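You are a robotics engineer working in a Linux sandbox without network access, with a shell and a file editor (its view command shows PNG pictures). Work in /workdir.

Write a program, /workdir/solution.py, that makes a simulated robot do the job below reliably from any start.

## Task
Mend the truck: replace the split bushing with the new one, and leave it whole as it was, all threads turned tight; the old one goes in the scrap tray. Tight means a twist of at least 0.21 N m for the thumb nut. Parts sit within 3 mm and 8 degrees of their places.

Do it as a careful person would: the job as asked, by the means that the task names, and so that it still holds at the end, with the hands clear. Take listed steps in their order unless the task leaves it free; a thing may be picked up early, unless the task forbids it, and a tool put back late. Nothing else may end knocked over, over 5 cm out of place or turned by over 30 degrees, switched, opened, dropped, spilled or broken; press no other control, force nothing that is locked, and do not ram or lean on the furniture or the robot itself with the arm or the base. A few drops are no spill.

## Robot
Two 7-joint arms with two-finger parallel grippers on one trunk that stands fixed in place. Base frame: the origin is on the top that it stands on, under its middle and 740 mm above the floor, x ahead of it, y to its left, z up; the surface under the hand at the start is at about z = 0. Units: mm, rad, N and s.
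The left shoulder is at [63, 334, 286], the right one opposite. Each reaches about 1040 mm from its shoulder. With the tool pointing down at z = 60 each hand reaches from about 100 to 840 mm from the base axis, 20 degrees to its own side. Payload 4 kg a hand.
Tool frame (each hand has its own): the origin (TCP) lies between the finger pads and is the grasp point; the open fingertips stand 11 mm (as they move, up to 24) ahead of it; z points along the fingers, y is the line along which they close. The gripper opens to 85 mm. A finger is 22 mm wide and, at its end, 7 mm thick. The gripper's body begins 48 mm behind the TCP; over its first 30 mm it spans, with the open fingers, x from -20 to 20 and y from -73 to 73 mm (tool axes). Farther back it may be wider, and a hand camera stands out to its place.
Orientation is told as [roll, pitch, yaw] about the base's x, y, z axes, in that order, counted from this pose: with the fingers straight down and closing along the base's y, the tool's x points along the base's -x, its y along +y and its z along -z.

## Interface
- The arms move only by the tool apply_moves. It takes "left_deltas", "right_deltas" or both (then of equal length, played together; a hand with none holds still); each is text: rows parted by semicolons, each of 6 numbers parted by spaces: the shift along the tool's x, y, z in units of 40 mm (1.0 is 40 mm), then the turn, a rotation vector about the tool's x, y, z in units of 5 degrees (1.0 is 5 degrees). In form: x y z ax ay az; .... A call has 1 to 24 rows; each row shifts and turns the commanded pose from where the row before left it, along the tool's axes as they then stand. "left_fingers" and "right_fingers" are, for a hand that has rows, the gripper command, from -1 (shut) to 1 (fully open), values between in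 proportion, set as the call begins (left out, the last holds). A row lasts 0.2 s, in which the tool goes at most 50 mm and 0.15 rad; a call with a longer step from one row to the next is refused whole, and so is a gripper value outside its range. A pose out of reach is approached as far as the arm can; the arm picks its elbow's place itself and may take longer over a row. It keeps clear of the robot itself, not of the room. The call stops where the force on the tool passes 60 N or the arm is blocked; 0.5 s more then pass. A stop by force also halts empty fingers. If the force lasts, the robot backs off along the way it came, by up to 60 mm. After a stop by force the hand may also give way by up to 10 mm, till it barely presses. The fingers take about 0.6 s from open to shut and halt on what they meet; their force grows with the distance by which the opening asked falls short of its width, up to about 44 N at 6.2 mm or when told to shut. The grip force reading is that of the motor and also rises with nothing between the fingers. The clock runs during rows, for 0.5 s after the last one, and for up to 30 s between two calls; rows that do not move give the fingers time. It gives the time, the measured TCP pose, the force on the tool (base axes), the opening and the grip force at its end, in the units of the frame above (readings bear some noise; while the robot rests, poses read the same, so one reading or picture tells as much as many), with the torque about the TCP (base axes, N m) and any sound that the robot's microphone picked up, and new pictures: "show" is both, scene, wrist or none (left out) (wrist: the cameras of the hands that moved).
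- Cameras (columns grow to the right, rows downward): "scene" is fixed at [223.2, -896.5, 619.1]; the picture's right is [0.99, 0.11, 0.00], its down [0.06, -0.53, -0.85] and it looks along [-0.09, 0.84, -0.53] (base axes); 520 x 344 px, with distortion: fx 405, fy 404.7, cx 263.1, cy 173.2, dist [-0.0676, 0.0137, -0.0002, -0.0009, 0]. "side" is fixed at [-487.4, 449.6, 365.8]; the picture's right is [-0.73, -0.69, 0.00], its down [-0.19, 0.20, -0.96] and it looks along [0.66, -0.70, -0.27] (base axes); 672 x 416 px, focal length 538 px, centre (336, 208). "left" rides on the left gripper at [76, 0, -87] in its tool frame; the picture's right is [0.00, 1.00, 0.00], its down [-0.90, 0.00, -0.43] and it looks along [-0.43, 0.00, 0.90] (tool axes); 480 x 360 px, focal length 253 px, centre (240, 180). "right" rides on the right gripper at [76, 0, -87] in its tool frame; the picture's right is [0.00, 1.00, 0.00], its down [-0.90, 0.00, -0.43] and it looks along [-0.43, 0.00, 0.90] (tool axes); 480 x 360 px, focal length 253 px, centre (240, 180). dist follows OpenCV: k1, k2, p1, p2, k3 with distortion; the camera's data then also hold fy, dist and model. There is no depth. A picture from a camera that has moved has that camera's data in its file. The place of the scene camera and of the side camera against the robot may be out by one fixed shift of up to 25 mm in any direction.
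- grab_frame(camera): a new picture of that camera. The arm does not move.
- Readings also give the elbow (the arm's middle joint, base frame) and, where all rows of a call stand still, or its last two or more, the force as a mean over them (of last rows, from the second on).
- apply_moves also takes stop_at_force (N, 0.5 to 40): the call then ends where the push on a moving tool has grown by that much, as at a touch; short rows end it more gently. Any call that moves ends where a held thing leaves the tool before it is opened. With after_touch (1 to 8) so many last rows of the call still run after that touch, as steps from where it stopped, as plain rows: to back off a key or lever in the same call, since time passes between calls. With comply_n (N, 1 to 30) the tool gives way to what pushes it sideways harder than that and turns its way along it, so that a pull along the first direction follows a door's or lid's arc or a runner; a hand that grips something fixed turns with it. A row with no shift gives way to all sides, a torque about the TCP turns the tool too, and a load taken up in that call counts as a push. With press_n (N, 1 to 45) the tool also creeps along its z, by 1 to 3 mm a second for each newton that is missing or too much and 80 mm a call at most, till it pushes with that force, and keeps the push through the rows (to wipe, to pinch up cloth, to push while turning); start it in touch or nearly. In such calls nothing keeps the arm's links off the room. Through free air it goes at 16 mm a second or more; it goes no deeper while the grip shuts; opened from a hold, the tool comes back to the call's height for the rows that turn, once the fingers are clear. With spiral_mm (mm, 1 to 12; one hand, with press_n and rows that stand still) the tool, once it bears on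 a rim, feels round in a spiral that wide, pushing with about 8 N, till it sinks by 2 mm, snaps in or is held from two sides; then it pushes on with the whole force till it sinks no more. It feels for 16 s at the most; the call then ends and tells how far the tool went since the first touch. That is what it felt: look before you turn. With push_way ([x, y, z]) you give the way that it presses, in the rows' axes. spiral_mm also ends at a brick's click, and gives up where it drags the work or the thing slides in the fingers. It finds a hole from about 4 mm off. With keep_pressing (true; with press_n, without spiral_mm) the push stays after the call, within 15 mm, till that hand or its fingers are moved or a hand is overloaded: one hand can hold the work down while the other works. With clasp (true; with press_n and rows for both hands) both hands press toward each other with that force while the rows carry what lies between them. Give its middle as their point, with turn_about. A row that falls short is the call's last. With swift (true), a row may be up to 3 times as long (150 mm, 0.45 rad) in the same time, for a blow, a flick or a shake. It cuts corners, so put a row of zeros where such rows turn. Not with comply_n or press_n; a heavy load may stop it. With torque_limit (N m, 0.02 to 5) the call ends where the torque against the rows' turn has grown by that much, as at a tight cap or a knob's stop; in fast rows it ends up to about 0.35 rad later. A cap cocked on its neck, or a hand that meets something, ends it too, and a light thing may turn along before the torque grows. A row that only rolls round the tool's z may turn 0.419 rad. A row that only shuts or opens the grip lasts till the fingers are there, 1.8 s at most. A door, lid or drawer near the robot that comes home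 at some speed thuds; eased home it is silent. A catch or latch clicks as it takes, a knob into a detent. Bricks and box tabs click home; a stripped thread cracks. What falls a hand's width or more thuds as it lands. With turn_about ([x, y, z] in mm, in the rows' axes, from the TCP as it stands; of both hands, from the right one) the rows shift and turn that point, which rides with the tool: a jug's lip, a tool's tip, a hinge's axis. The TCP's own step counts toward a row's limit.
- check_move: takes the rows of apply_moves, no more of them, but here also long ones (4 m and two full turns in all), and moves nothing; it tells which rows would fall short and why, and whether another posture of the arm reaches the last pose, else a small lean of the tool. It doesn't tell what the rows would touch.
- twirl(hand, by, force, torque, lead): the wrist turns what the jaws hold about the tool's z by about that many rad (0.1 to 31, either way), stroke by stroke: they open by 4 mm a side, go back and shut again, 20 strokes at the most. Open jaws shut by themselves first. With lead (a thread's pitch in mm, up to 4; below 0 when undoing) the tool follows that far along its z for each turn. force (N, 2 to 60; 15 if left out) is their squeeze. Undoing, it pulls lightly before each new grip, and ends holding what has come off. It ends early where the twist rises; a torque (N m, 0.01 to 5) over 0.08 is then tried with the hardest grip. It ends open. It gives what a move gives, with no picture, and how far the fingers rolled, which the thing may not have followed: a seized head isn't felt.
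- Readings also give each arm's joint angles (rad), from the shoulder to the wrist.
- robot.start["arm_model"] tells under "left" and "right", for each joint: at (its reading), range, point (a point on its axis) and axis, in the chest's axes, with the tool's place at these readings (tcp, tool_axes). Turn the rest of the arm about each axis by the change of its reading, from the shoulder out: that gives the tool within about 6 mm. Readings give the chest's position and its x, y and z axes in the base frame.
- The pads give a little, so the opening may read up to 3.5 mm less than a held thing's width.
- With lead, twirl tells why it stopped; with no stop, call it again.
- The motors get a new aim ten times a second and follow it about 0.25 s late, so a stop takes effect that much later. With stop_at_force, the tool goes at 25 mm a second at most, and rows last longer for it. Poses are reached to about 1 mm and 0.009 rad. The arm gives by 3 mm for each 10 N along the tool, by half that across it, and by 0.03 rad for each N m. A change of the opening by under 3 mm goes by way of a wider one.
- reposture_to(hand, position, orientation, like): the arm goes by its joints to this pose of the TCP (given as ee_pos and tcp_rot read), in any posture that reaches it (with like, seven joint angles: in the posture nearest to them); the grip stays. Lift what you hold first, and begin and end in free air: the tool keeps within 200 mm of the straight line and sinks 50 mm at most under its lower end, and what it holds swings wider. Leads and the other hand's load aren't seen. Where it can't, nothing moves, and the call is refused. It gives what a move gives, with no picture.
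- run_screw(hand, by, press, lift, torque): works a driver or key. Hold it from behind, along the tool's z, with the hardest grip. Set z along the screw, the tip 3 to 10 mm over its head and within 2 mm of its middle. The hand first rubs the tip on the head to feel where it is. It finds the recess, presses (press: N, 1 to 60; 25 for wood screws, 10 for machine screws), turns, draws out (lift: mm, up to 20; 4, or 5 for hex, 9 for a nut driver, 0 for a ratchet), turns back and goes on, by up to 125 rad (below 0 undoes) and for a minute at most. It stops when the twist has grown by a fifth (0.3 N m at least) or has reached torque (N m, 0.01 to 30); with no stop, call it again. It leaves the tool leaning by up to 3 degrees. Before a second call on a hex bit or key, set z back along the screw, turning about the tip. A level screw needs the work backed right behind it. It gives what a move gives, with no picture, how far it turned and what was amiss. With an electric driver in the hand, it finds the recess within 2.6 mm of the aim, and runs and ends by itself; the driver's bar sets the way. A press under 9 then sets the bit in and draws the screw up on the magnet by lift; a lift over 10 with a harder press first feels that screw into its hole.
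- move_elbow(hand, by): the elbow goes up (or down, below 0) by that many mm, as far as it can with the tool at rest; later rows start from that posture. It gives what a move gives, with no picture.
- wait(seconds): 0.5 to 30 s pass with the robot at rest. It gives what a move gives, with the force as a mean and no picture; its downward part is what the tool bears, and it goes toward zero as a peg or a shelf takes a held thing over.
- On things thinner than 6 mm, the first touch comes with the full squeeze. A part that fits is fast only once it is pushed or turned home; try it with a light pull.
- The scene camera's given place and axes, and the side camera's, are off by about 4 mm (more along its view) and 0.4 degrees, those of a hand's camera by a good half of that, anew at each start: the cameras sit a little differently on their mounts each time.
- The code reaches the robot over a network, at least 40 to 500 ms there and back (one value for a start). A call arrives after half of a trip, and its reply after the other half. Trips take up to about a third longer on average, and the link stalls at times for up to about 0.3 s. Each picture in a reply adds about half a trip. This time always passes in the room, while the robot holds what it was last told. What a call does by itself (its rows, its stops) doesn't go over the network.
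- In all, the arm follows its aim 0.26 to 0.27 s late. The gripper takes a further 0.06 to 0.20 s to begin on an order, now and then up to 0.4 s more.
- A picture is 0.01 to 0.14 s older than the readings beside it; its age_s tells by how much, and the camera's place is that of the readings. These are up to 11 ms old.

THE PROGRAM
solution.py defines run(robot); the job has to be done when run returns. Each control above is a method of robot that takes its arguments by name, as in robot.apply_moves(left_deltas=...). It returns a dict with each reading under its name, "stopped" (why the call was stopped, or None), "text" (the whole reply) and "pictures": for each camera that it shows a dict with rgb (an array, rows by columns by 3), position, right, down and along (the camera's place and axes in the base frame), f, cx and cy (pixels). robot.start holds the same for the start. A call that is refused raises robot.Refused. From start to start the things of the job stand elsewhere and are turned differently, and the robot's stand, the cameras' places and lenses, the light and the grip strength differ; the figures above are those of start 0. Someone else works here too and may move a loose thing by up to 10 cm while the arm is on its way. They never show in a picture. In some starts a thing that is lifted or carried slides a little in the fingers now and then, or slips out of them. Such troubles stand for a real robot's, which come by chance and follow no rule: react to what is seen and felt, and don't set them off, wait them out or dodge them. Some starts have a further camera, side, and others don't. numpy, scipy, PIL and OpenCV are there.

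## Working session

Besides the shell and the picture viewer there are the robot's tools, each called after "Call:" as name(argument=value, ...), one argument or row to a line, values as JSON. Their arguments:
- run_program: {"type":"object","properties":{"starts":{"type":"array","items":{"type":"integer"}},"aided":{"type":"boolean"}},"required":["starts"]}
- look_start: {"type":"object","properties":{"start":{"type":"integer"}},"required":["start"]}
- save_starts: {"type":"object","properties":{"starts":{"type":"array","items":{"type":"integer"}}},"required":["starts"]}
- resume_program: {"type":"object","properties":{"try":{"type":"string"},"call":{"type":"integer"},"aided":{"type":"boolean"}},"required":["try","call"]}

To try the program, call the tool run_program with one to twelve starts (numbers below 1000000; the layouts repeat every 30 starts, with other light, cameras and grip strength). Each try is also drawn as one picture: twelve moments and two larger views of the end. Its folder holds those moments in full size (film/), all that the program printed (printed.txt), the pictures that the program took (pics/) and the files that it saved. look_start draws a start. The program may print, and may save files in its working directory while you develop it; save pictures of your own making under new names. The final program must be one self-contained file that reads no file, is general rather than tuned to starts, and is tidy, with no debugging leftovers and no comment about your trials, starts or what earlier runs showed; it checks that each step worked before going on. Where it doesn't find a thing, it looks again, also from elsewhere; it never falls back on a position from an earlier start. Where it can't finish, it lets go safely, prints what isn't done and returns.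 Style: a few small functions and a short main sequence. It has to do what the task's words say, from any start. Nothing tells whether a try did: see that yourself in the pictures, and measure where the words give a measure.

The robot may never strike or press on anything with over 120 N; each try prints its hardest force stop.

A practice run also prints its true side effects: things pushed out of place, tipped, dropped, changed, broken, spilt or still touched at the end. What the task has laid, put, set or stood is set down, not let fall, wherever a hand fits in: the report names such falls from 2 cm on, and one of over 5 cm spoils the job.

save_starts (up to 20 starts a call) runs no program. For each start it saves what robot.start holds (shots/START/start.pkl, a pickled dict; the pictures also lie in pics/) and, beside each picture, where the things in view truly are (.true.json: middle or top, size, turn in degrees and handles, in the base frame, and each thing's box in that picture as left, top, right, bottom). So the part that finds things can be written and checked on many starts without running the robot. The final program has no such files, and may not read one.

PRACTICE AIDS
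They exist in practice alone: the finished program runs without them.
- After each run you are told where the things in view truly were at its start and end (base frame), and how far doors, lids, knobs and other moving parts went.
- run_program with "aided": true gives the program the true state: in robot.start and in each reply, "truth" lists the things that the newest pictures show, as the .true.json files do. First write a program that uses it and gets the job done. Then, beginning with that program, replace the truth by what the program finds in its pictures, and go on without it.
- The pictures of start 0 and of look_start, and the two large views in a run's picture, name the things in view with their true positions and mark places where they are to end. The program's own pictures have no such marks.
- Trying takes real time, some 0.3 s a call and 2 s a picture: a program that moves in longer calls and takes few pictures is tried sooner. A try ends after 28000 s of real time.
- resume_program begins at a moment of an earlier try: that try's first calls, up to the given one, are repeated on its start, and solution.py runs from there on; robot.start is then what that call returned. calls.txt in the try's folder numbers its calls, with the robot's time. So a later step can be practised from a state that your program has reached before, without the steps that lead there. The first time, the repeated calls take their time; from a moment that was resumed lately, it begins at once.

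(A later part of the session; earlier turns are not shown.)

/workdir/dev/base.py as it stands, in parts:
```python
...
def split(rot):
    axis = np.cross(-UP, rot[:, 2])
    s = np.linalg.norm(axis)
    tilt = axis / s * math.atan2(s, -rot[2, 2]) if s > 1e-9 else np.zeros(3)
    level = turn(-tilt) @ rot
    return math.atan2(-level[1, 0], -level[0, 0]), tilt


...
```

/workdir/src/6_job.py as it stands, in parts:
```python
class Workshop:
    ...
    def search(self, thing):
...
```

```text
 902.0 withdraw             r  2 [ 393.8 -551.9  369.2] e[0.6 0.1 0.6] y0.0 t0.3 F[ 0.6 -0.9  0.4] Tz0.0 w36.1 sw21 j[11, 17, 63, 83, -15, 89, -130]  ['the left forearm leant on something, up to 8 N', 'hardest press of base, trunk or arm so far: 46 N', 'stops so far: 18']

start 34: the program ran to its end; ended at 589 s after 683 calls; force stops 0; side effects: none; picture: runs/018_start34/film.png
truly, at the start (base frame, mm): new bushing middle [507.0, -648.0, 18.0], turned 177.0 degrees; wheel hanger middle [293.0, -344.0, 67.0], turned -45.0 degrees; cone bushing middle [276.0, -361.0, 67.0], turned -45.0 degrees; thick washer middle [276.0, -361.0, 76.0], turned -45.0 degrees; thumb nut middle [276.0, -361.0, 87.0], turned -45.0 degrees; split bushing middle [276.0, -361.0, 48.0], turned -45.0 degrees; truck scrap top [28.0, -141.0, 4.0], turned -45.0 degrees; leaflet middle [411.0, -156.0, 133.0], turned -51.0 degrees; peg board middle [506.0, -682.0, 11.0], turned -80.0 degrees; sun stick middle [262.0, 106.0, 9.0], turned -134.0 degrees
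truly, at the end (base frame, mm): new bushing middle [507.0, -648.0, 18.0], turned 177.0 degrees; wheel hanger middle [340.0, -508.0, 28.0], turned 0.0 degrees; cone bushing middle [140.0, -80.0, 6.0], turned 31.0 degrees; thick washer middle [340.0, -620.0, 3.0], turned -86.0 degrees; thumb nut middle [540.0, -480.0, 8.0], turned 163.0 degrees; split bushing middle [30.0, -142.0, 12.0], turned -129.0 degrees; truck scrap top [28.0, -141.0, 4.0], turned -45.0 degrees; scrap tray middle [28.0, -141.0, 14.0], turned -45.0 degrees; leaflet middle [411.0, -156.0, 133.0], turned -51.0 degrees; sun stick middle [262.0, 106.0, 9.0], turned -134.0 degrees
 the arm would meet the robot's body; short by 46.0 mm and
       check [ 514.8 -654.2   26. ] [180.   5.  60.] right hand would fall short: row 1, 2, 3, 4, 5, 6, 7, 8, 9 (row 1: the arm would meet the robot's body; short by 46.0 mm and 0.0 rad; another posture of the arm
       check [ 511.7 -659.5   26.6] [180. -10.  60.] right hand would fall short: row 1, 2, 3, 4, 5, 6, 7, 8 (row 1: the arm would meet the robot's body; short by 46.0 mm and 0.0 rad; another posture of the arm re
       check [ 512.7 -657.8   26. ] [-180.    5. -120.] right hand would fall short: row 1, 2, 3, 4, 5, 6, 7, 8, 9, 10, 11, 12, 13, 14, 15, 16, 17, 18 (row 1: the arm would meet the robot's body; short by 46.0 mm and
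       check [ 509.6 -656.    26.6] [180. -10.  -0.] right hand would fall short: row 1, 2, 3, 4, 5, 6, 7, 8 (row 1: the arm would meet the robot's body; short by 46.0 mm and 0.0 rad; another posture of the arm re
 584.2 travel<make_way_for  r  6 [   7.7 -125.5  141. ] e[  -0.   -0. -209.] y-40.1 t20.0 F[-0.6 -0.4  0. ] Tz-0.01 w38.8 sw11 j[144, 18, 34, 129, 0, 53, 31]  ["right hand out of reach, approached as far as the arm can: row 1 (row 1: the arm would meet the robot's body; short by 40.0 mm and"]
 585.3 travel<make_way_for  r  6 [   7.7 -125.5  141. ] e[  -0.   -0. -209.] y-40.1 t20.0 F[-0.5  0.3  0. ] Tz-0.03 w38.8 sw11 j[144, 18, 34, 129, 0, 53, 31]  ["right hand out of reach, approached as far as the arm can: row 1 (row 1: the arm would meet the robot's body; short by 43.0 mm and"]
 586.3 travel<make_way_for  r  6 [   7.7 -125.5  141. ] e[  -0.   -0. -209.] y-40.1 t20.0 F[-0.2  0.  -0.3] Tz-0.03 w38.8 sw11 j[144, 18, 34, 129, 0, 53, 31]  ["right hand out of reach, approached as far as the arm can: row 1 (row 1: the arm would meet the robot's body; short by 43.0 mm and"]
the right hand does not get to [   8. -126.  350.]
Stopped: the new bushing could not be put in its place. Not done: mount the new bushing; mount the wheel hanger; mount the cone bushing; mount the thick washer; screw on the thumb nut; check the finished truck.
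 587.6 withdraw             l  2 [541.  -45.1 347.6] e[-0.4 -0.  -1.2] y-0.1 t0.3 F[-0.8 -0.5 -0.5] Tz0.01 w85.0 sw5 j[37, 47, -1, 28, 1, 106, 142]  
 588.7 withdraw             r  4 [   7.7 -125.5  141. ] e[ -0.  -0. -99.] y-40.1 t20.0 F[0.4 0.3 0.1] Tz-0.01 w38.8 sw11 j[144, 18, 34, 129, 0, 53, 31]  ["right hand out of reach, approached as far as the arm can: row 1 (row 1: the arm would meet the robot's body; short by 34.0 mm and"]

start 37: the program ran to its end; ended at 562 s after 305 calls; force stops 6, the hardest at 76 N; side effects: none; picture: runs/018_start37/film.png
truly, at the start (base frame, mm): new bushing middle [393.0, -313.0, 8.0], turned -118.0 degrees; wheel hanger middle [293.0, -344.0, 67.0], turned -45.0 degrees; cone bushing middle [276.0, -361.0, 67.0], turned -45.0 degrees; thick washer middle [276.0, -361.0, 76.0], turned -45.0 degrees; thumb nut middle [276.0, -361.0, 87.0], turned -45.0 degrees; split bushing middle [276.0, -361.0, 48.0], turned -45.0 degrees; truck scrap top [28.0, -141.0, 4.0], turned -45.0 degrees; leaflet middle [528.0, -229.0, 133.0], turned -38.0 degrees; peg board middle [537.0, -594.0, 11.0], turned -45.0 degrees; sun stick middle [262.0, 106.0, 9.0], turned -134.0 degrees
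truly, at the end (base frame, mm): new bushing middle [276.0, -360.0, 48.0], turned -43.0 degrees; wheel hanger middle [293.0, -343.0, 66.0], turned -45.0 degrees; cone bushing middle [276.0, -360.0, 68.0], turned -29.0 degrees; thick washer middle [221.0, -139.0, 3.0], turned 3.0 degrees; thumb nut middle [460.0, -463.0, 8.0], turned -154.0 degrees; split bushing middle [26.0, -142.0, 12.0], turned 90.0 degrees; truck scrap top [28.0, -141.0, 4.0], turned -45.0 degrees; leaflet middle [528.0, -229.0, 133.0], turned -38.0 degrees; scrap tray middle [28.0, -141.0, 14.0], turned -45.0 degrees; peg board middle [537.0, -594.0, 11.0], turned -45.0 degrees
 N (the readings are from after the stop); the commande']
 551.8 travel<orbit         r  4 [ 277.1 -359.2  101.3] e[ -0.1   0.  -98.7] y45.7 t4.8 F[-0.4  0.3 -3.7] Tz0.09 w9.7 sw6 j[20, 14, 28, 142, -6, 28, -122]  ['stops so far: 3, the hardest at 76 N', 'stopped in row 2 (right hand): the force on the tool passed its limit at 70 N (the readings are from after the stop); the commande']
the right hand does not get to [ 277. -359.  200.]
       check [ 275.4 -361.2  200. ] [-180.     0.  -143.2] every row is in reach
 553.4 travel<orbit         r  4 [ 276.9 -359.6  102. ] e[ -0.2  -0.4 -98. ] y45.7 t4.8 F[-1.5  0.1  2.3] Tz0.02 w9.7 sw7 j[20, 14, 28, 142, -6, 29, -122]  ['stops so far: 4, the hardest at 76 N', 'stopped in row 2 (right hand): the force on the tool passed its limit at 67 N (the readings are from after the stop); the commande']
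 554.5 travel<orbit         r  4 [ 276.8 -359.4  102.6] e[ -0.3  -0.2 -97.4] y45.6 t4.7 F[ 0.2  0.4 -1.7] Tz0.16 w9.7 sw7 j[20, 14, 28, 141, -6, 29, -122]  ['stops so far: 5, the hardest at 76 N', 'stopped in row 2 (right hand): the force on the tool passed its limit at 76 N (the readings are from after the stop); the commande']
 555.8 travel<orbit         r  4 [ 276.8 -359.8  103.3] e[ -0.3  -0.6 -96.7] y45.6 t4.7 F[-0.3 -0.2  0.5] Tz-0.17 w9.7 sw7 j[21, 14, 28, 142, -6, 29, -121]  ['stops so far: 6, the hardest at 76 N', 'stopped in row 2 (right hand): the force on the tool passed its limit at 68 N (the readings are from after the stop); the commande']
the right hand does not get to [ 277. -359.  200.]
Stopped: the cone bushing could not be put in its place. Not done: mount the cone bushing; mount the thick washer; screw on the thumb nut; check the finished truck.
 557.0 withdraw             l  2 [544.3 -13.1 350.3] e[1.  0.2 0. ] y-0.0 t0.2 F[ 0.3 -0.3 -0.2] Tz-0.01 w85.1 sw5 j[34, 43, -3, 35, 2, 102, 144]  ['stops so far: 6, the hardest at 76 N']
 558.3 fingers<release      r  1 [ 276.8 -359.8  103.2] e[ 0.   0.  -0.1] y45.6 t4.7 F[ 0.3  1.1 -0.3] Tz0.0 w22.9 sw7 j[21, 14, 28, 141, -6, 29, -122]  ['stops so far: 6, the hardest at 76 N']
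 560.2 release<withdraw     r  5 [ 281.5 -355.3  163.6] e[1.2 1.1 0.5] y45.6 t4.7 F[-0.3 -0.7 -0.6] Tz-0.02 w22.9 sw2 j[27, 4, 31, 135, 2, 45, -132]  ['stops so far: 6, the hardest at 76 N']
 561.6 withdraw             r  3 [ 279.3 -353.8  240.2] e[-1.4  2.3  0.2] y45.6 t4.7 F[ 0.1  0.4 -0.1] Tz-0.03 w22.9 sw-5 j[28, -6, 27, 125, 7, 64, -139]  ['stops so far: 6, the hardest at 76 N']

start 38: the program ran to its end; ended at 601 s after 361 calls; force stops 0; side effects: none; picture: runs/018_start38/film.png
truly, at the start (base frame, mm): new bushing middle [671.0, -582.0, 18.0], turned -107.0 degrees; wheel hanger middle [363.0, -414.0, 67.0], turned -45.0 degrees; cone bushing middle [346.0, -431.0, 67.0], turned -45.0 degrees; thick washer middle [346.0, -431.0, 76.0], turned -45.0 degrees; thumb nut middle [346.0, -431.0, 87.0], turned -45.0 degrees; split bushing middle [346.0, -431.0, 48.0], turned -45.0 degrees; truck scrap top [99.0, -212.0, 4.0], turned -45.0 degrees; leaflet middle [529.0, -226.0, 133.0], turned -63.0 degrees; sun stick middle [332.0, 35.0, 9.0], turned -134.0 degrees
truly, at the end (base frame, mm): new bushing middle [347.0, -431.0, 47.0], turned -93.0 degrees; wheel hanger middle [364.0, -414.0, 67.0], turned -46.0 degrees; cone bushing middle [346.0, -431.0, 67.0], turned 44.0 degrees; thick washer middle [346.0, -432.0, 76.0], turned -43.0 degrees; thumb nut middle [346.0, -431.0, 87.0], turned -152.0 degrees; split bushing middle [98.0, -210.0, 12.0], turned 53.0 degrees; truck scrap top [99.0, -212.0, 4.0], turned -45.0 degrees; leaflet middle [529.0, -226.0, 133.0], turned -63.0 degrees; sun stick middle [332.0, 35.0, 9.0], turned -134.0 degrees; scrap tray middle [99.0, -212.0, 14.0], turned -45.0 degrees; peg board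 middle [675.0, -584.0, 11.0], turned -15.0 degrees
50, 14, -36, 123, 12, 46, 71]  
== check the finished truck
       check [ 345.7 -431.6  155. ] [180.    0.  115.4] every row is in reach
 585.2 travel<orbit         r  0 [ 346.1 -431.1  168.8] e[-0.4  0.3 -0.1] y-116.0 t0.3 F[0.3 0.2 0.1] Tz0.0 w56.9 sw-1 j[-20, 11, 0, 123, 0, 46, 84]  
 587.4 travel<orbit         r  8 [ 346.  -431.2  169. ] e[0.3 0.4 0.1] y-64.5 t0.0 F[-0.4  0.4  0.2] Tz0.02 w56.9 sw-4 j[-27, 11, -9, 123, 2, 45, 133]  
 588.4 travel<orbit         r  2 [ 344.8 -431.1  154.2] e[-0.9  0.5 -0.8] y-64.5 t0.0 F[ 0.3 -0.6  0.1] Tz0.01 w56.9 sw-3 j[-27, 13, -9, 125, 3, 42, 132]  
       look new[347, -431, 47]y-93t0 hanger[364, -414, 67]y-46t0 cone[346, -431, 67]y44t0 washer[346, -432, 76]y-43t0 nut[346, -431, 87]y-152t0 split[98, -210, 12]y53t0
       check [ 345.7 -431.6  155. ] [180.    0.   25.4] every row is in reach
 591.6 travel<orbit         r 12 [ 345.3 -431.4  154.8] e[-0.4  0.2 -0.2] y-154.3 t0.3 F[ 0.1 -0.3 -0.2] Tz0.0 w56.9 sw1 j[-14, 12, 8, 125, -3, 43, 49]  
       look new[347, -431, 47]y-93t0 hanger[364, -414, 67]y-46t0 cone[346, -431, 67]y44t0 washer[346, -432, 76]y-43t0 nut[346, -431, 87]y-152t0 split[98, -210, 12]y53t0
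       check [ 345.7 -431.6  155. ] [180.    0.  -64.6] every row is in reach
 594.9 travel<orbit         r 12 [ 345.2 -431.8  155. ] e[-0.5 -0.2  0. ] y115.3 t0.3 F[ 0.  -0.9 -0.1] Tz0.01 w56.9 sw5 j[1, 13, 24, 126, -8, 43, -36]  
       look new[347, -431, 47]y-93t0 hanger[364, -414, 67]y-46t0 cone[346, -431, 67]y44t0 washer[346, -432, 76]y-43t0 nut[346, -431, 87]y-152t0 split[98, -210, 12]y53t0
       check [ 345.7 -431.6  155. ] [-180.     0.  -154.6] every row is in reach
 598.1 travel<orbit         r 12 [ 345.7 -431.9  155.2] e[-0.  -0.3  0.2] y25.5 t0.2 F[0.2 0.3 0.5] Tz-0.03 w56.9 sw11 j[16, 15, 43, 126, -14, 44, -118]  
       look new[347, -431, 47]y-93t0 hanger[364, -414, 67]y-46t0 cone[346, -431, 67]y44t0 washer[346, -432, 76]y-43t0 nut[346, -431, 87]y-152t0 split[98, -210, 12]y53t0
       inspect thumb nut 0.69 [-0.51  0.06 -0.46  0.    0.    0.  ]
       inspect wheel hanger 0.66 [ 1.5   0.2  -2.1   0.   -0.07 -0.01]
Stopped: the wheel hanger is not in its place. Not done: check the finished truck.
 599.3 withdraw             l  2 [456.7 -57.  377.7] e[ 0.  -0.1  0.3] y-0.0 t0.1 F[ 0.1  0.5 -0.3] Tz0.0 w85.2 sw5 j[43, 36, -4, 43, 2, 101, 135]  
 600.5 withdraw             r  3 [ 345.4 -431.   240.1] e[-0.3  0.7  0.1] y25.5 t0.2 F[ 0.  -0.2  0.2] Tz-0.02 w56.9 sw3 j[23, 4, 45, 117, -3, 61, -130]

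start 42: the program ran to its end; ended at 19 s after 14 calls; force stops 0; side effects: none; picture: runs/018_start42/film.png
truly, at the start (base frame, mm): new bushing middle [390.0, -525.0, 8.0], turned 167.0 degrees; wheel hanger middle [328.0, -379.0, 67.0], turned -45.0 degrees; cone bushing middle [311.0, -396.0, 67.0], turned -45.0 degrees; thick washer middle [311.0, -396.0, 76.0], turned -45.0 degrees; thumb nut middle [311.0, -396.0, 87.0], turned -45.0 degrees; split bushing middle [311.0, -396.0, 48.0], turned -45.0 degrees; truck scrap top [64.0, -177.0, 4.0], turned -45.0 degrees; leaflet middle [524.0, -280.0, 133.0], turned -42.0 degrees; peg board middle [573.0, -629.0, 11.0], turned -45.0 degrees; sun stick middle [297.0, 71.0, 9.0], turned -134.0 degrees
truly, at the end (base frame, mm): new bushing middle [390.0, -525.0, 8.0], turned 167.0 degrees; wheel hanger middle [328.0, -379.0, 67.0], turned -45.0 degrees; cone bushing middle [311.0, -396.0, 67.0], turned -45.0 degrees; thick washer middle [311.0, -396.0, 76.0], turned -45.0 degrees; thumb nut middle [311.0, -396.0, 87.0], turned -45.0 degrees; split bushing middle [311.0, -396.0, 48.0], turned -45.0 degrees; truck scrap top [64.0, -177.0, 4.0], turned -45.0 degrees; leaflet middle [524.0, -280.0, 133.0], turned -42.0 degrees; sun stick middle [297.0, 71.0, 9.0], turned -134.0 degrees; peg board middle [573.0, -629.0, 11.0], turned -45.0 degrees
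[ 283.7 -489.9  376.5] e[0.1 0.  0.1] y20.1 t27.9 F[ 0.8 -1.   0.5] Tz-0.01 w85.0 sw0 j[-10, 9, 9, 91, 16, 102, -140]  
  12.1 travel<make_way_for  r  6 [ 418.4 -466.8  349.8] e[ 0.2  0.2 -0.2] y-0.0 t0.0 F[0.5 0.3 0. ] Tz0.01 w85.0 sw2 j[-11, 10, 12, 88, -2, 83, -157]  
       check [440. 330. 330.] [-180.    0. -135.] every row is in reach
  14.3 travel<orbit         l 11 [371.1 175.9 364.3] e[ -68.9 -154.1  -12.3] y21.3 t13.2 F[ 0.9  0.3 -0.2] Tz0.0 w85.0 sw0 j[23, 14, 2, 82, -5, 97, 137]  ['the left forearm leant on something, up to 66 N', 'hardest press of base, trunk or arm so far: 60 N', 'stops so far: 1', 'stopped in row 8 (left hand): the arm was blocked (forearm on something outside); the commanded pose is now the measured one']
  15.4 travel<orbit         l  6 [374.6 178.3 362.8] e[ -65.4 -151.7  -13.8] y21.1 t12.5 F[0.2 0.3 0.3] Tz0.0 w85.0 sw1 j[23, 14, 2, 82, -4, 96, 137]  ['the left forearm leant on something, up to 49 N', 'hardest press of base, trunk or arm so far: 60 N', 'stops so far: 2', 'stopped in row 2 (left hand): the arm was blocked (forearm on something outside); the commanded pose is now the measured one']
  16.4 travel<orbit         l  5 [380.1 181.5 360.5] e[ -59.9 -148.5  -16.1] y21.1 t11.2 F[-0.2 -0.8 -0.5] Tz0.01 w85.0 sw-0 j[23, 13, 2, 82, -4, 95, 138]  ['the left forearm leant on something, up to 59 N', 'hardest press of base, trunk or arm so far: 60 N', 'stops so far: 3', 'stopped in row 3 (left hand): the arm was blocked (forearm on something outside); the commanded pose is now the measured one']
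Stopped: the left hand does not get to [440. 330. 377.]. Not done: find the truck, the new bushing and the scrap tray; take off the thumb nut; take off the thick washer; take off the cone bushing; take off the wheel hanger; scrap the split bushing; mount the new bushing; mount the wheel hanger; mount the cone bushing; mount the thick washer; screw on the thumb nut; check the finished truck.
  17.5 withdraw             l  2 [380.  181.1 360.6] e[-0.1 -0.4  0.1] y21.1 t11.2 F[-0.1 -0.1 -0.4] Tz-0.03 w85.0 sw-0 j[23, 13, 2, 82, -4, 95, 138]  ['the left forearm leant on something, up to 8 N', 'hardest press of base, trunk or arm so far: 60 N', 'stops so far: 3']
  18.6 withdraw             r  2 [ 418.9 -466.2  349.6] e[ 0.6  0.7 -0.2] y0.1 t0.0 F[-0.7 -0.7 -0.1] Tz0.02 w85.0 sw2 j[-11, 10, 12, 88, -2, 83, -157]  ['the left forearm leant on something, up to 8 N', 'hardest press of base, trunk or arm so far: 60 N', 'stops so far: 3']

start 44: the program ran to its end; ended at 785 s after 563 calls; force stops 0; side effects: none; picture: runs/018_start44/film.png
truly, at the start (base frame, mm): new bushing middle [501.0, -612.0, 18.0], turned -57.0 degrees; wheel hanger middle [363.0, -414.0, 67.0], turned -45.0 degrees; cone bushing middle [346.0, -431.0, 67.0], turned -45.0 degrees; thick washer middle [346.0, -431.0, 76.0], turned -45.0 degrees; thumb nut middle [346.0, -431.0, 87.0], turned -45.0 degrees; split bushing middle [346.0, -431.0, 48.0], turned -45.0 degrees; truck scrap top [99.0, -212.0, 4.0], turned -45.0 degrees; leaflet middle [559.0, -229.0, 133.0], turned -53.0 degrees; sun stick middle [332.0, 35.0, 9.0], turned -134.0 degrees; peg board middle [460.0, -643.0, 11.0], turned -29.0 degrees
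truly, at the end (base frame, mm): new bushing middle [507.0, -397.0, 8.0], turned -76.0 degrees; wheel hanger middle [267.0, -496.0, 28.0], turned 120.0 degrees; cone bushing middle [379.0, -260.0, 6.0], turned 151.0 degrees; thick washer middle [301.0, -200.0, 3.0], turned 1.0 degrees; thumb nut middle [561.0, -501.0, 8.0], turned -142.0 degrees; split bushing middle [97.0, -213.0, 12.0], turned 30.0 degrees; truck scrap top [99.0, -212.0, 4.0], turned -45.0 degrees; leaflet middle [559.0, -229.0, 133.0], turned -53.0 degrees; peg board middle [454.0, -641.0, 11.0], turned -28.0 degrees; sun stick middle [332.0, 35.0, 9.0], turned -134.0 degrees
"]
 769.9 thread<mount         r  4 [ 348.4 -431.2  133.6] e[ 0.6 -0.2 -0.4] y75.1 t0.4 F[ 0.5 -0.5  0.6] Tz-0.03 w24.1 sw-1 j[-19, 16, 1, 126, -1, 38, -85] H[-5.4 -0.3 15.6]t3 
the new bushing does not go down the kingpin
Stopped: the new bushing could not be put in its place. Not done: mount the new bushing; mount the wheel hanger; mount the cone bushing; mount the thick washer; screw on the thumb nut; check the finished truck.
 771.0 withdraw             l  2 [456.5 -49.5 363. ] e[-0.5  0.1  0.1] y-0.0 t0.0 F[-0.6  0.  -0.7] Tz-0.03 w85.1 sw5 j[42, 34, -4, 48, 2, 97, 135]  
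       check [ 501.6 -399.8   25.4] [-180.     0.5 -150. ] every row is in reach
       chosen of 250, cost 55
 772.5 travel<park          r  2 [ 347.3 -429.9  163.5] e[-0.7  1.1 -0.4] y75.1 t0.4 F[ 0.4 -0.1  0. ] Tz0.0 w24.1 sw-1 j[-19, 12, 1, 124, -1, 45, -85] H[-5.1 -0.5 15.5]t3 
 774.7 travel<park          r  7 [ 500.4 -398.7  162. ] e[-1.2  1.1 -1.9] y30.1 t0.5 F[ 0.8 -0.5  0.5] Tz-0.02 w24.1 sw4 j[-2, 27, 10, 100, -6, 53, -135] H[-5.2 -0.  16. ]t2 
 776.2 travel<park          r  4 [ 501.1 -400.7   58.2] e[-0.5 -0.9 -2.2] y30.2 t0.5 F[0.3 0.8 0.7] Tz0.0 w24.1 sw4 j[-4, 37, 8, 106, -8, 37, -133] H[-5.4 -0.2 16.2]t2 
       look new[506, -398, 42]y-75t2 hanger[267, -496, 28]y120t25 cone[379, -260, 6]y151t0 washer[301, -200, 3]y1t0 nut[561, -501, 8]y-142t0 split[97, -213, 12]y30t0
       grip new bushing 0.44 [-0.48 -0.19  0.    0.    0.   -0.  ] slid 0.50 [ 1.92 -0.7  -4.48  0.    0.15  0.  ]
 779.6 feel<set_down        r 12 [ 502.4 -400.2   24. ] e[ 0.8 -0.4  6.6] y30.2 t0.5 F[ 0.4 -0.5  0.4] Tz0.0 w24.1 sw4 j[-5, 42, 7, 107, -10, 32, -132] H[-4.9 -0.4 16. ]t2 ["stopped in row 11 (right hand): the force on the tool changed by as much as was asked; the commanded pose now lies on the row's li"]
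 780.9 fingers<release      r  1 [ 502.4 -400.2   23.9] e[ 0.   0.  -0.1] y30.2 t0.5 F[ 0.9 -0.2  0. ] Tz-0.02 w36.8 sw4 j[-5, 42, 7, 107, -10, 32, -132]  
 782.7 release<set_down     r  5 [ 502.5 -399.7   83.4] e[ 0.5  0.9 -0.6] y30.2 t0.6 F[-0.4  0.4  0.3] Tz-0.01 w36.8 sw4 j[-3, 35, 9, 105, -9, 41, -133]  
       look new[507, -397, 8]y-76t0 hanger[267, -496, 28]y120t25 cone[379, -260, 6]y151t0 washer[301, -200, 3]y1t0 nut[561, -501, 8]y-142t0 split[97, -213, 12]y30t0
       find new bushing: 0.98 [ 506.5 -398.8    2. ] [0. 0. 0.] [0.9]
 784.8 withdraw             r  5 [ 500.5 -400.3  240.4] e[-1.6  0.   0.4] y30.1 t0.6 F[-0.1 -0.2 -0.1] Tz0.02 w36.8 sw4 j[-2, 22, 11, 92, -5, 66, -136]

start 46: the program ran to its end; ended at 840 s after 539 calls; force stops 1, the hardest at 62 N; side effects: none; picture: runs/018_start46/film.png
truly, at the start (base frame, mm): new bushing middle [569.0, -433.0, 18.0], turned -15.0 degrees; wheel hanger middle [293.0, -344.0, 67.0], turned -45.0 degrees; cone bushing middle [276.0, -361.0, 67.0], turned -45.0 degrees; thick washer middle [276.0, -361.0, 76.0], turned -45.0 degrees; thumb nut middle [276.0, -361.0, 87.0], turned -45.0 degrees; split bushing middle [276.0, -361.0, 48.0], turned -45.0 degrees; truck scrap top [28.0, -141.0, 4.0], turned -45.0 degrees; leaflet middle [389.0, -139.0, 133.0], turned -45.0 degrees; peg board middle [611.0, -499.0, 11.0], turned -24.0 degrees; sun stick middle [262.0, 106.0, 9.0], turned -134.0 degrees
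truly, at the end (base frame, mm): new bushing middle [276.0, -360.0, 47.0], turned 0.0 degrees; wheel hanger middle [293.0, -343.0, 67.0], turned -46.0 degrees; cone bushing middle [275.0, -360.0, 67.0], turned -16.0 degrees; thick washer middle [275.0, -361.0, 76.0], turned 165.0 degrees; thumb nut middle [276.0, -361.0, 87.0], turned 91.0 degrees; split bushing middle [29.0, -143.0, 12.0], turned 90.0 degrees; truck scrap top [28.0, -142.0, 4.0], turned -45.0 degrees; leaflet middle [389.0, -139.0, 133.0], turned -45.0 degrees; scrap tray middle [28.0, -142.0, 14.0], turned -45.0 degrees; sun stick middle [262.0, 106.0, 9.0], turned -134.0 degrees; peg board middle [610.0, -499.0, 11.0], turned -24.0 degrees
k the finished truck
       check [ 275.1 -361.2  155. ] [180.    0.  126.8] every row is in reach
 823.5 travel<orbit         r  6 [ 274.8 -360.9  169.6] e[-0.3  0.3 -0.5] y-53.3 t0.3 F[ 0.5  0.3 -0.5] Tz0.0 w55.7 sw-1 j[-14, 0, -6, 136, 0, 43, 135]  ['stops so far: 1, the hardest at 62 N']
 824.7 travel<orbit         r  2 [ 275.2 -362.1  154.9] e[ 0.1 -0.9 -0.1] y-53.3 t0.1 F[ 0.   0.  -0.2] Tz0.02 w55.7 sw-1 j[-14, 3, -6, 138, 1, 40, 135]  ['stops so far: 1, the hardest at 62 N']
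       look new[276, -360, 47]y0t0 hanger[293, -343, 67]y-46t0 cone[275, -360, 67]y-16t0 washer[275, -361, 76]y165t0 nut[276, -361, 87]y91t0 split[29, -143, 12]y90t0
       check [ 275.1 -361.2  155. ] [180.    0.   36.8] every row is in reach
 829.0 travel<orbit         r 12 [ 274.7 -362.2  154.5] e[-0.4 -1.  -0.5] y-143.2 t0.0 F[ 0.  -1.1 -0.2] Tz0.02 w55.7 sw-1 j[-10, 2, -1, 138, 0, 40, 45]  ['stops so far: 1, the hardest at 62 N']
       look new[276, -360, 47]y0t0 hanger[293, -343, 67]y-46t0 cone[275, -360, 67]y-16t0 washer[275, -361, 76]y165t0 nut[276, -361, 87]y91t0 split[29, -143, 12]y90t0
       check [ 275.1 -361.2  155. ] [180.    0.  -53.2] every row is in reach
 833.0 travel<orbit         r 12 [ 275.2 -361.2  154.6] e[ 0.1 -0.  -0.4] y126.8 t0.3 F[-0.1  1.  -0.8] Tz0.03 w55.7 sw-1 j[-6, 2, 3, 138, 0, 40, -44]  ['stops so far: 1, the hardest at 62 N']
       look new[276, -360, 47]y0t0 hanger[293, -343, 67]y-46t0 cone[275, -360, 67]y-16t0 washer[275, -361, 76]y165t0 nut[276, -361, 87]y91t0 split[29, -143, 12]y90t0
       check [ 275.1 -361.2  155. ] [-180.     0.  -143.2] every row is in reach
 837.1 travel<orbit         r 12 [ 275.6 -361.2  154.4] e[ 0.5 -0.  -0.6] y36.8 t0.1 F[ 0.8  0.  -0.6] Tz0.01 w55.7 sw-1 j[-3, 2, 6, 138, 0, 39, -134]  ['stops so far: 1, the hardest at 62 N']
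       look new[276, -360, 47]y0t0 hanger[293, -343, 67]y-46t0 cone[275, -360, 67]y-16t0 washer[275, -361, 76]y165t0 nut[276, -361, 87]y91t0 split[29, -143, 12]y90t0
       inspect thumb nut 0.79 [ 0.11  0.21 -0.45  0.    0.   -0.  ]
       inspect wheel hanger 0.59 [ 0.61  0.63 -0.23  0.   -0.   -0.02]
 838.9 withdraw             l  2 [472.1 -70.1 315. ] e[ 19.1   6.7 -34.2] y6.4 t8.0 F[-0.7 -0.1 -0.5] Tz0.01 w85.2 sw-21 j[51, 46, 28, 38, 156, -106, -40]  ['stops so far: 1, the hardest at 62 N']
 840.3 withdraw             r  3 [ 275.5 -362.7  241.7] e[ 0.2 -1.5  1.7] y36.9 t0.2 F[ 0.   0.9 -0.2] Tz0.02 w55.7 sw-2 j[-3, -8, 6, 127, 1, 61, -135]  ['stops so far: 1, the hardest at 62 N']

start 49: the program ran to its end; ended at 625 s after 425 calls; force stops 2, the hardest at 60 N; side effects: none; picture: runs/018_start49/film.png
truly, at the start (base frame, mm): new bushing middle [407.0, -621.0, 18.0], turned -113.0 degrees; wheel hanger middle [293.0, -344.0, 67.0], turned -45.0 degrees; cone bushing middle [276.0, -361.0, 67.0], turned -45.0 degrees; thick washer middle [276.0, -361.0, 76.0], turned -45.0 degrees; thumb nut middle [276.0, -361.0, 87.0], turned -45.0 degrees; split bushing middle [276.0, -361.0, 48.0], turned -45.0 degrees; truck scrap top [28.0, -141.0, 4.0], turned -45.0 degrees; leaflet middle [578.0, -190.0, 133.0], turned -60.0 degrees; peg board middle [407.0, -631.0, 11.0], turned -51.0 degrees; sun stick middle [262.0, 106.0, 9.0], turned -134.0 degrees
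truly, at the end (base frame, mm): new bushing middle [275.0, -360.0, 48.0], turned -69.0 degrees; wheel hanger middle [294.0, -343.0, 66.0], turned -44.0 degrees; cone bushing middle [276.0, -360.0, 67.0], turned -156.0 degrees; thick washer middle [276.0, -360.0, 76.0], turned 91.0 degrees; thumb nut middle [281.0, -499.0, 8.0], turned 177.0 degrees; split bushing middle [30.0, -142.0, 12.0], turned 90.0 degrees; truck scrap top [28.0, -141.0, 4.0], turned -45.0 degrees; leaflet middle [578.0, -190.0, 133.0], turned -60.0 degrees; peg board middle [407.0, -631.0, 11.0], turned -51.0 degrees; scrap tray middle [28.0, -141.0, 14.0], turned -45.0 degrees; sun stick middle [262.0, 106.0, 9.0], turned -134.0 degrees
 t19.8 F[-0.3  0.9 -0.3] Tz-0.02 w45.1 sw-5 j[51, 13, -17, 132, 13, 55, 12]  ['stops so far: 1, the hardest at 60 N']
 611.9 travel<hover_over    r  3 [ 167.1 -188.7   90.1] e[-1.8  0.2  0.5] y-90.1 t19.8 F[-0.4  0.  -0.4] Tz0.02 w45.1 sw-6 j[56, 23, -13, 137, 19, 41, 5]  ['stops so far: 1, the hardest at 60 N']
 612.7 fingers<hover_over   r  1 [ 167.1 -188.8   90.3] e[-1.2  0.   0.5] y-90.1 t19.8 F[0.1 0.2 0. ] Tz0.03 w45.1 sw-6 j[56, 23, -13, 137, 19, 41, 5]  ['stops so far: 1, the hardest at 60 N']
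       look new[276, -361, 48]y-68t1 hanger[294, -343, 66]y-44t2 cone[276, -361, 67]y-155t2 washer[276, -361, 76]y92t2 nut[281, -499, 8]y177t0 split[30, -142, 12]y90t0
       find thumb nut: 0.53 [ 313.5 -315.6    0.5] [0. 0. 0.] [0.31]
       check [ 314.  -316.3   30.9] [180.   0. -30.] every row is in reach
       chosen of 55, cost 81
 614.5 travel<hover_over    r  3 [ 166.3 -187.7  151.9] e[-2.   1.1  1. ] y-90.1 t19.7 F[-0.5 -0.8  1.3] Tz-0.02 w45.1 sw-5 j[52, 12, -16, 132, 13, 55, 12]  ['stops so far: 1, the hardest at 60 N']
 618.4 travel<hover_over    r 16 [ 314.7 -316.6  150.3] e[ 0.7 -0.3 -0.6] y149.8 t0.2 F[0.2 0.2 0.3] Tz0.05 w45.1 sw2 j[19, 7, 18, 133, -3, 39, -29]  ['stops so far: 1, the hardest at 60 N']
 619.7 travel<hover_over    r  3 [ 313.8 -316.2   99. ] e[-0.2  0.1  8.1] y150.0 t0.7 F[-1.2  1.2  1.1] Tz0.0 w48.8 sw4 j[16, 16, 16, 138, -8, 27, -24]  ['stops so far: 2, the hardest at 60 N', 'stopped in row 3 (right hand): the force on the tool passed its limit at 60 N (the readings are from after the stop); the commande']
 620.8 travel<hover_over    r  2 [ 312.9 -318.9   97.8] e[-1.1 -2.6  6.9] y149.8 t1.0 F[-5.6 -5.1 21.4] Tz-0.03 w48.5 sw4 j[17, 16, 16, 138, -8, 27, -24]  ['stops so far: 2, the hardest at 60 N']
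 621.8 travel<hover_over    r  2 [ 312.9 -319.1   97.7] e[-1.1 -2.8  6.8] y149.8 t1.0 F[-5.7 -4.2 21.8] Tz-0.07 w49.0 sw4 j[17, 16, 16, 138, -8, 27, -24]  ['stops so far: 2, the hardest at 60 N']
the right hand does not get to [ 314. -316.   91.]
Stopped: the thumb nut could not be put in its place. Not done: screw on the thumb nut; check the finished truck.
 622.9 withdraw             l  2 [457.  -44.9 363. ] e[-0.5 -0.2 -0.1] y0.1 t0.2 F[ 1.  -0.4 -0.3] Tz0.0 w85.3 sw6 j[42, 34, -4, 49, 2, 97, 135]  ['stops so far: 2, the hardest at 60 N']
 624.6 withdraw             r  5 [ 314.6 -315.3  240.8] e[0.6 1.  0.8] y150.0 t0.4 F[ 0.2 -0.7 -0.1] Tz0.0 w45.9 sw-2 j[21, -3, 17, 123, 1, 60, -34]  ['stops so far: 2, the hardest at 60 N']

start 50: the program ran to its end; ended at 726 s after 385 calls; force stops 0; side effects: none; picture: runs/018_start50/film.png
truly, at the start (base frame, mm): new bushing middle [263.0, -175.0, 8.0], turned -157.0 degrees; wheel hanger middle [164.0, -150.0, 67.0], turned -90.0 degrees; thick washer middle [140.0, -150.0, 76.0], turned -90.0 degrees; thumb nut middle [140.0, -150.0, 87.0], turned -90.0 degrees; truck scrap top [120.0, 180.0, 4.0], turned -90.0 degrees; leaflet middle [445.0, -265.0, 133.0], turned -90.0 degrees; sun stick middle [460.0, 190.0, 9.0], turned -179.0 degrees; peg board middle [160.0, -500.0, 11.0], turned -90.0 degrees
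truly, at the end (base frame, mm): new bushing middle [140.0, -150.0, 47.0], turned -134.0 degrees; wheel hanger middle [165.0, -150.0, 67.0], turned -90.0 degrees; cone bushing middle [140.0, -150.0, 67.0], turned 150.0 degrees; thick washer middle [140.0, -150.0, 76.0], turned -83.0 degrees; thumb nut middle [140.0, -150.0, 87.0], turned -82.0 degrees; split bushing middle [118.0, 172.0, 12.0], turned -80.0 degrees; truck scrap top [120.0, 180.0, 4.0], turned -90.0 degrees; leaflet middle [445.0, -265.0, 133.0], turned -90.0 degrees; scrap tray middle [120.0, 180.0, 14.0], turned -90.0 degrees; peg board middle [160.0, -500.0, 11.0], turned -90.0 degrees
0.4] y-154.7 t0.3 F[-0.7  0.3  0.2] Tz-0.03 w56.6 sw-12 j[96, 32, 25, 91, -15, 59, -92]  
== check the finished truck
       check [ 139.9 -150.2  155. ] [180.    0.   54.4] every row is in reach
 706.3 travel<orbit         l  5 [ 140.3 -150.5  170. ] e[ 0.4 -0.3 -0.2] y-125.5 t0.3 F[ 0.5 -0.6 -0.6] Tz-0.02 w56.6 sw-17 j[101, 34, 32, 91, -20, 61, -118]  
 707.5 travel<orbit         l  2 [ 139.9 -149.6  153.9] e[ 0.   0.6 -1.1] y-125.6 t0.2 F[ 0.4 -0.6  0.6] Tz0.0 w56.6 sw-17 j[100, 35, 31, 92, -20, 59, -117]  
       look new[140, -150, 47]y-134t0 hanger[165, -150, 67]y-90t0 cone[140, -150, 67]y150t0 washer[140, -150, 76]y-83t0 nut[140, -150, 87]y-82t0 split[118, 172, 12]y-80t0
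       check [ 139.9 -150.2  155. ] [180.    0.  -35.6] every row is in reach
 711.6 travel<orbit         l 12 [ 139.6 -149.7  155.5] e[-0.3  0.5  0.5] y144.2 t0.2 F[-0.4 -0.4 -0.9] Tz0.0 w56.6 sw-3 j[86, 33, 8, 92, -5, 57, -40]  
       look new[140, -150, 47]y-134t0 hanger[165, -150, 67]y-90t0 cone[140, -150, 67]y150t0 washer[140, -150, 76]y-83t0 nut[140, -150, 87]y-82t0 split[118, 172, 12]y-80t0
       check [ 139.9 -150.2  155. ] [-180.     0.  -125.6] every row is in reach
 715.7 travel<orbit         l 12 [ 139.1 -150.1  155.7] e[-0.8  0.1  0.5] y54.4 t0.2 F[-0.6  0.4  0.5] Tz-0.04 w56.6 sw10 j[71, 34, -15, 91, 10, 56, 36]  
       look new[140, -150, 47]y-134t0 hanger[165, -150, 67]y-90t0 cone[140, -150, 67]y150t0 washer[140, -150, 76]y-83t0 nut[140, -150, 87]y-82t0 split[118, 172, 12]y-80t0
       check [ 139.9 -150.2  155. ] [180.    0.  144.4] every row is in reach
 719.8 travel<orbit         l 12 [ 138.9 -150.7  155.4] e[-1.  -0.5  0.1] y-35.6 t0.1 F[ 0.5 -1.  -0.3] Tz-0.02 w56.6 sw25 j[57, 39, -39, 90, 27, 61, 113]  
 722.5 travel<orbit         l  0 [ 139.7 -150.4  155.3] e[ 0.1 -0.  -0. ] y-35.8 t0.3 F[-0.5  0.  -1.1] Tz-0.02 w56.6 sw3 j[79, 33, -2, 91, 1, 56, 134]  
       look new[140, -150, 47]y-134t0 hanger[165, -150, 67]y-90t0 cone[140, -150, 67]y150t0 washer[140, -150, 76]y-83t0 nut[140, -150, 87]y-82t0 split[118, 172, 12]y-80t0
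       inspect thumb nut 0.70 [-0.66  0.16 -0.19  0.    0.   -0.  ]
       inspect wheel hanger 0.71 [ 0.68  0.09  0.17 -0.   -0.   -0.01]
 724.5 withdraw             l  3 [ 139.9 -150.9  240.1] e[ 0.3 -0.5  0.1] y-35.8 t0.2 F[0.1 0.1 0.2] Tz0.02 w56.6 sw3 j[78, 28, -3, 83, 2, 70, 134]  
 725.7 withdraw             r  2 [ 435.  -450.   349.2] e[-0.7  0.5  0.1] y-0.0 t0.2 F[ 0.1  0.3 -0.3] Tz-0.01 w85.1 sw3 j[-8, 11, 13, 86, -3, 83, -159]

start 58: the program ran to its end; ended at 247 s after 176 calls; force stops 0; side effects: bush top on the floor; picture: runs/018_start58/film.png
truly, at the start (base frame, mm): new bushing middle [26.0, -144.0, 8.0], turned 157.0 degrees; wheel hanger middle [164.0, -150.0, 67.0], turned -90.0 degrees; cone bushing middle [140.0, -150.0, 67.0], turned -90.0 degrees; thick washer middle [140.0, -150.0, 76.0], turned -90.0 degrees; thumb nut middle [140.0, -150.0, 87.0], turned -90.0 degrees; split bushing middle [140.0, -150.0, 48.0], turned -90.0 degrees; leaflet middle [500.0, -224.0, 133.0], turned -103.0 degrees; sun stick middle [460.0, 190.0, 9.0], turned -179.0 degrees; peg board middle [160.0, -500.0, 11.0], turned -90.0 degrees
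truly, at the end (base frame, mm): new bushing middle [26.0, -144.0, 8.0], turned 157.0 degrees; wheel hanger middle [165.0, -149.0, 66.0], turned -90.0 degrees; cone bushing middle [-1057.0, -547.0, -729.0], turned 100.0 degrees; thick washer middle [201.0, 59.0, 3.0], turned -119.0 degrees; thumb nut middle [280.0, -300.0, 8.0], turned 169.0 degrees; split bushing middle [140.0, -150.0, 48.0], turned -90.0 degrees; truck scrap top [120.0, 180.0, 4.0], turned -90.0 degrees; leaflet middle [500.0, -224.0, 133.0], turned -103.0 degrees; peg board middle [160.0, -500.0, 11.0], turned -90.0 degrees
.0 t0.2 F[ 0.4  0.4 -0.6] Tz0.0 w36.9 sw16 j[93, 45, -16, 33, 11, 103, -35]  ['left hand out of reach, approached as far as the arm can: row 1 (row 1: the arm would meet the other arm; short by 38.0 mm and 0.1']
 242.0 travel<make_way_for  l 15 [ -15.9 -262.9  349.7] e[-467.4 -175.7   -0.3] y114.0 t0.2 F[0.1 0.  0.5] Tz0.05 w36.9 sw16 j[93, 45, -16, 33, 11, 103, -35]  ['left hand out of reach, approached as far as the arm can: row 1 (row 1: the arm would meet the other arm; short by 38.0 mm and 0.1']
the left hand does not get to [452. -87. 350.]
       check [ 198.8 -150.3   64.8] [-180.   -12.5  179.9] left hand would fall short: row 2, 3, 4, 5, 6, 7, 8, 9, 10, 11, 12, 13, 14 (row 2: the arm would meet the other arm; short by 39.0 mm and 0.279 rad; another pos
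       check [ 198.8 -150.3   64.8] [-180.   -12.5  179.9] left hand would fall short: row 2, 3, 4, 5, 6, 7, 8, 9, 10, 11, 12, 13, 14 (row 2: the arm would meet the other arm; short by 39.0 mm and 0.279 rad; another pos
 242.9 travel<make_way_for  l 15 [ -15.9 -262.9  349.7] e[-467.4 -175.7   -0.3] y114.0 t0.2 F[ 1.3  0.5 -0.5] Tz0.02 w36.9 sw16 j[93, 45, -16, 33, 11, 103, -35]  ['left hand out of reach, approached as far as the arm can: row 1 (row 1: the arm would meet the other arm; short by 38.0 mm and 0.1']
 243.7 travel<make_way_for  l 15 [ -15.9 -262.9  349.7] e[-467.4 -175.7   -0.3] y114.0 t0.2 F[-0.2  0.2  0.6] Tz0.01 w36.9 sw16 j[93, 45, -16, 33, 11, 103, -35]  ['left hand out of reach, approached as far as the arm can: row 1 (row 1: the arm would meet the other arm; short by 37.0 mm and 0.1']
 244.5 travel<make_way_for  l 15 [ -15.9 -262.9  349.7] e[-467.4 -175.7   -0.3] y114.0 t0.2 F[0.  0.4 0.4] Tz-0.02 w36.9 sw16 j[93, 45, -16, 33, 11, 103, -35]  ['left hand out of reach, approached as far as the arm can: row 1 (row 1: the arm would meet the other arm; short by 37.0 mm and 0.1']
the left hand does not get to [452. -87. 350.]
Stopped: the wheel hanger could not be put in its place. Not done: take off the wheel hanger; scrap the split bushing; mount the new bushing; mount the wheel hanger; mount the cone bushing; mount the thick washer; screw on the thumb nut; check the finished truck.
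 245.5 withdraw             l  2 [ -15.9 -262.9  349.7] e[-0.  0.  0.] y114.0 t0.2 F[-0.3 -0.7  0.2] Tz-0.01 w36.9 sw16 j[93, 45, -16, 33, 11, 103, -35]  
 246.5 withdraw             r  2 [ 417.1 -468.8  350.2] e[ 0.2 -0.2 -0.2] y-0.0 t0.3 F[0.9 0.4 0.3] Tz0.01 w85.2 sw2 j[-10, 10, 14, 88, -3, 83, -156]
```

```bash
cd /workdir && cat > dev/log.sh <<'EOF'
#!/bin/bash
# short log of a run
f=/workdir/runs/$1/log.txt; [ -f $f ] || f=/workdir/runs/$1/printed.txt
cat $f | grep -v "stroke\|regrip_nut\|shut_on\|check \[\|WARN\|None\|fingers<\|release<" | sed -e 's/..stopped in row \([0-9]*\).*the force on the tool changed.*/touch\1/' -e 's/ Tz[-0-9.]* / /' -e 's/  */ /g' -e "s/'stops so far[^']*'//" -e 's/ sw[-0-9]* j\[[^]]*\]//' | cut -c1-200
EOF
for s in 33 34 36 37 38 44 46 49 50 58 82; do echo "--- $s"; python3 - <<EOF
import re
last=None
for l in open('/workdir/runs/018_start$s/printed.txt'):
    if l.startswith('=='): step=l.strip()
    m=re.search(r'H\[([^\]]*)\]t(\d+)',l)
    if m:
        h=[float(x) for x in m.group(1).split()]
        if last is not None and max(abs(a-b) for a,b in zip(h,last[0]))>1.8 and last[1]==step: print('   ',step,last[0],'->',h,'t',m.group(2),l[:60])
        last=(h,step)
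    elif not l.startswith((' ','==')): print('   ',step,'!!',l.strip()[:100])
EOF
done 2>&1 | uniq -c | cut -c1-220
```

```text
      1 --- 33
      1     == take off the cone bushing !! the cone bushing does not come to rest where it should
      2     == take off the wheel hanger !! the left hand does not get to [440. 330. 350.]
      1     == take off the wheel hanger !! the left hand does not get to [440. 330. 349.]
      3     == take off the wheel hanger !! the left hand does not get to [440. 330. 350.]
      1     == take off the wheel hanger !! Stopped: the wheel hanger could not be put in its place. Not done: take off the wheel hanger; scrap 
      1 --- 34
      1     == mount the new bushing !! the right hand does not get to [   9. -124.  350.]
      5     == mount the new bushing !! the right hand does not get to [   8. -126.  350.]
      1     == mount the new bushing !! Stopped: the new bushing could not be put in its place. Not done: mount the new bushing; mount the w
      1 --- 36
      1     == take off the cone bushing !! the cone bushing has slipped out of the fingers
      1     == take off the cone bushing !! the right hand does not get to [ 277. -359.  200.]
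      3     == take off the cone bushing !! the right hand does not get to [ 277. -360.  200.]
      1     == take off the cone bushing !! the cone bushing does not stay where it was seen
      1     == take off the cone bushing !! Stopped: the cone bushing could not be put in its place. Not done: take off the cone bushing; take o
      1 --- 37
      1     == mount the wheel hanger !! the wheel hanger does not go down the kingpin
      1     == mount the cone bushing [-1.9, -0.3, 20.0] -> [-1.6, 0.4, 26.3] t 7  491.8 travel<approach      r  8 [261.4 -39.3 342.3] e[ 2.2 
      3     == mount the cone bushing !! the cone bushing does not go down the kingpin
      1     == mount the cone bushing !! the cone bushing has slipped out of the fingers
      2     == mount the cone bushing !! the right hand does not get to [ 277. -359.  200.]
      1     == mount the cone bushing !! Stopped: the cone bushing could not be put in its place. Not done: mount the cone bushing; mount the
      1 --- 38
      1     == check the finished truck !! Stopped: the wheel hanger is not in its place. Not done: check the finished truck.
      1 --- 44
      6     == mount the new bushing !! the new bushing does not go down the kingpin
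      1     == mount the new bushing !! Stopped: the new bushing could not be put in its place. Not done: mount the new bushing; mount the w
      1 --- 46
      2     == mount the new bushing !! the right hand does not get to [ 410. -474.  350.]
      1 --- 49
      3     == take off the thick washer !! the thick washer does not come to rest where it should
      4     == take off the cone bushing !! the cone bushing does not come to rest where it should
      1     == mount the wheel hanger !! the wheel hanger does not go down the kingpin
      5     == screw on the thumb nut !! the right hand does not get to [ 334. -387.   91.]
      1     == screw on the thumb nut !! the right hand does not get to [ 314. -316.   91.]
      1     == screw on the thumb nut !! Stopped: the thumb nut could not be put in its place. Not done: screw on the thumb nut; check the fi
      1 --- 50
      1     == screw on the thumb nut !! the thumb nut has slipped out of the fingers
      1     == screw on the thumb nut [3.1, 9.6, 45.0] -> [-0.7, -0.4, 22.2] t 1  546.0 pick<take            l  6 [  19.2 -182.3   55.2] e[-0
      1 --- 58
      6     == take off the wheel hanger !! the left hand does not get to [452. -87. 350.]
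      1     == take off the wheel hanger !! Stopped: the wheel hanger could not be put in its place. Not done: take off the wheel hanger; scrap 
      1 --- 82
```

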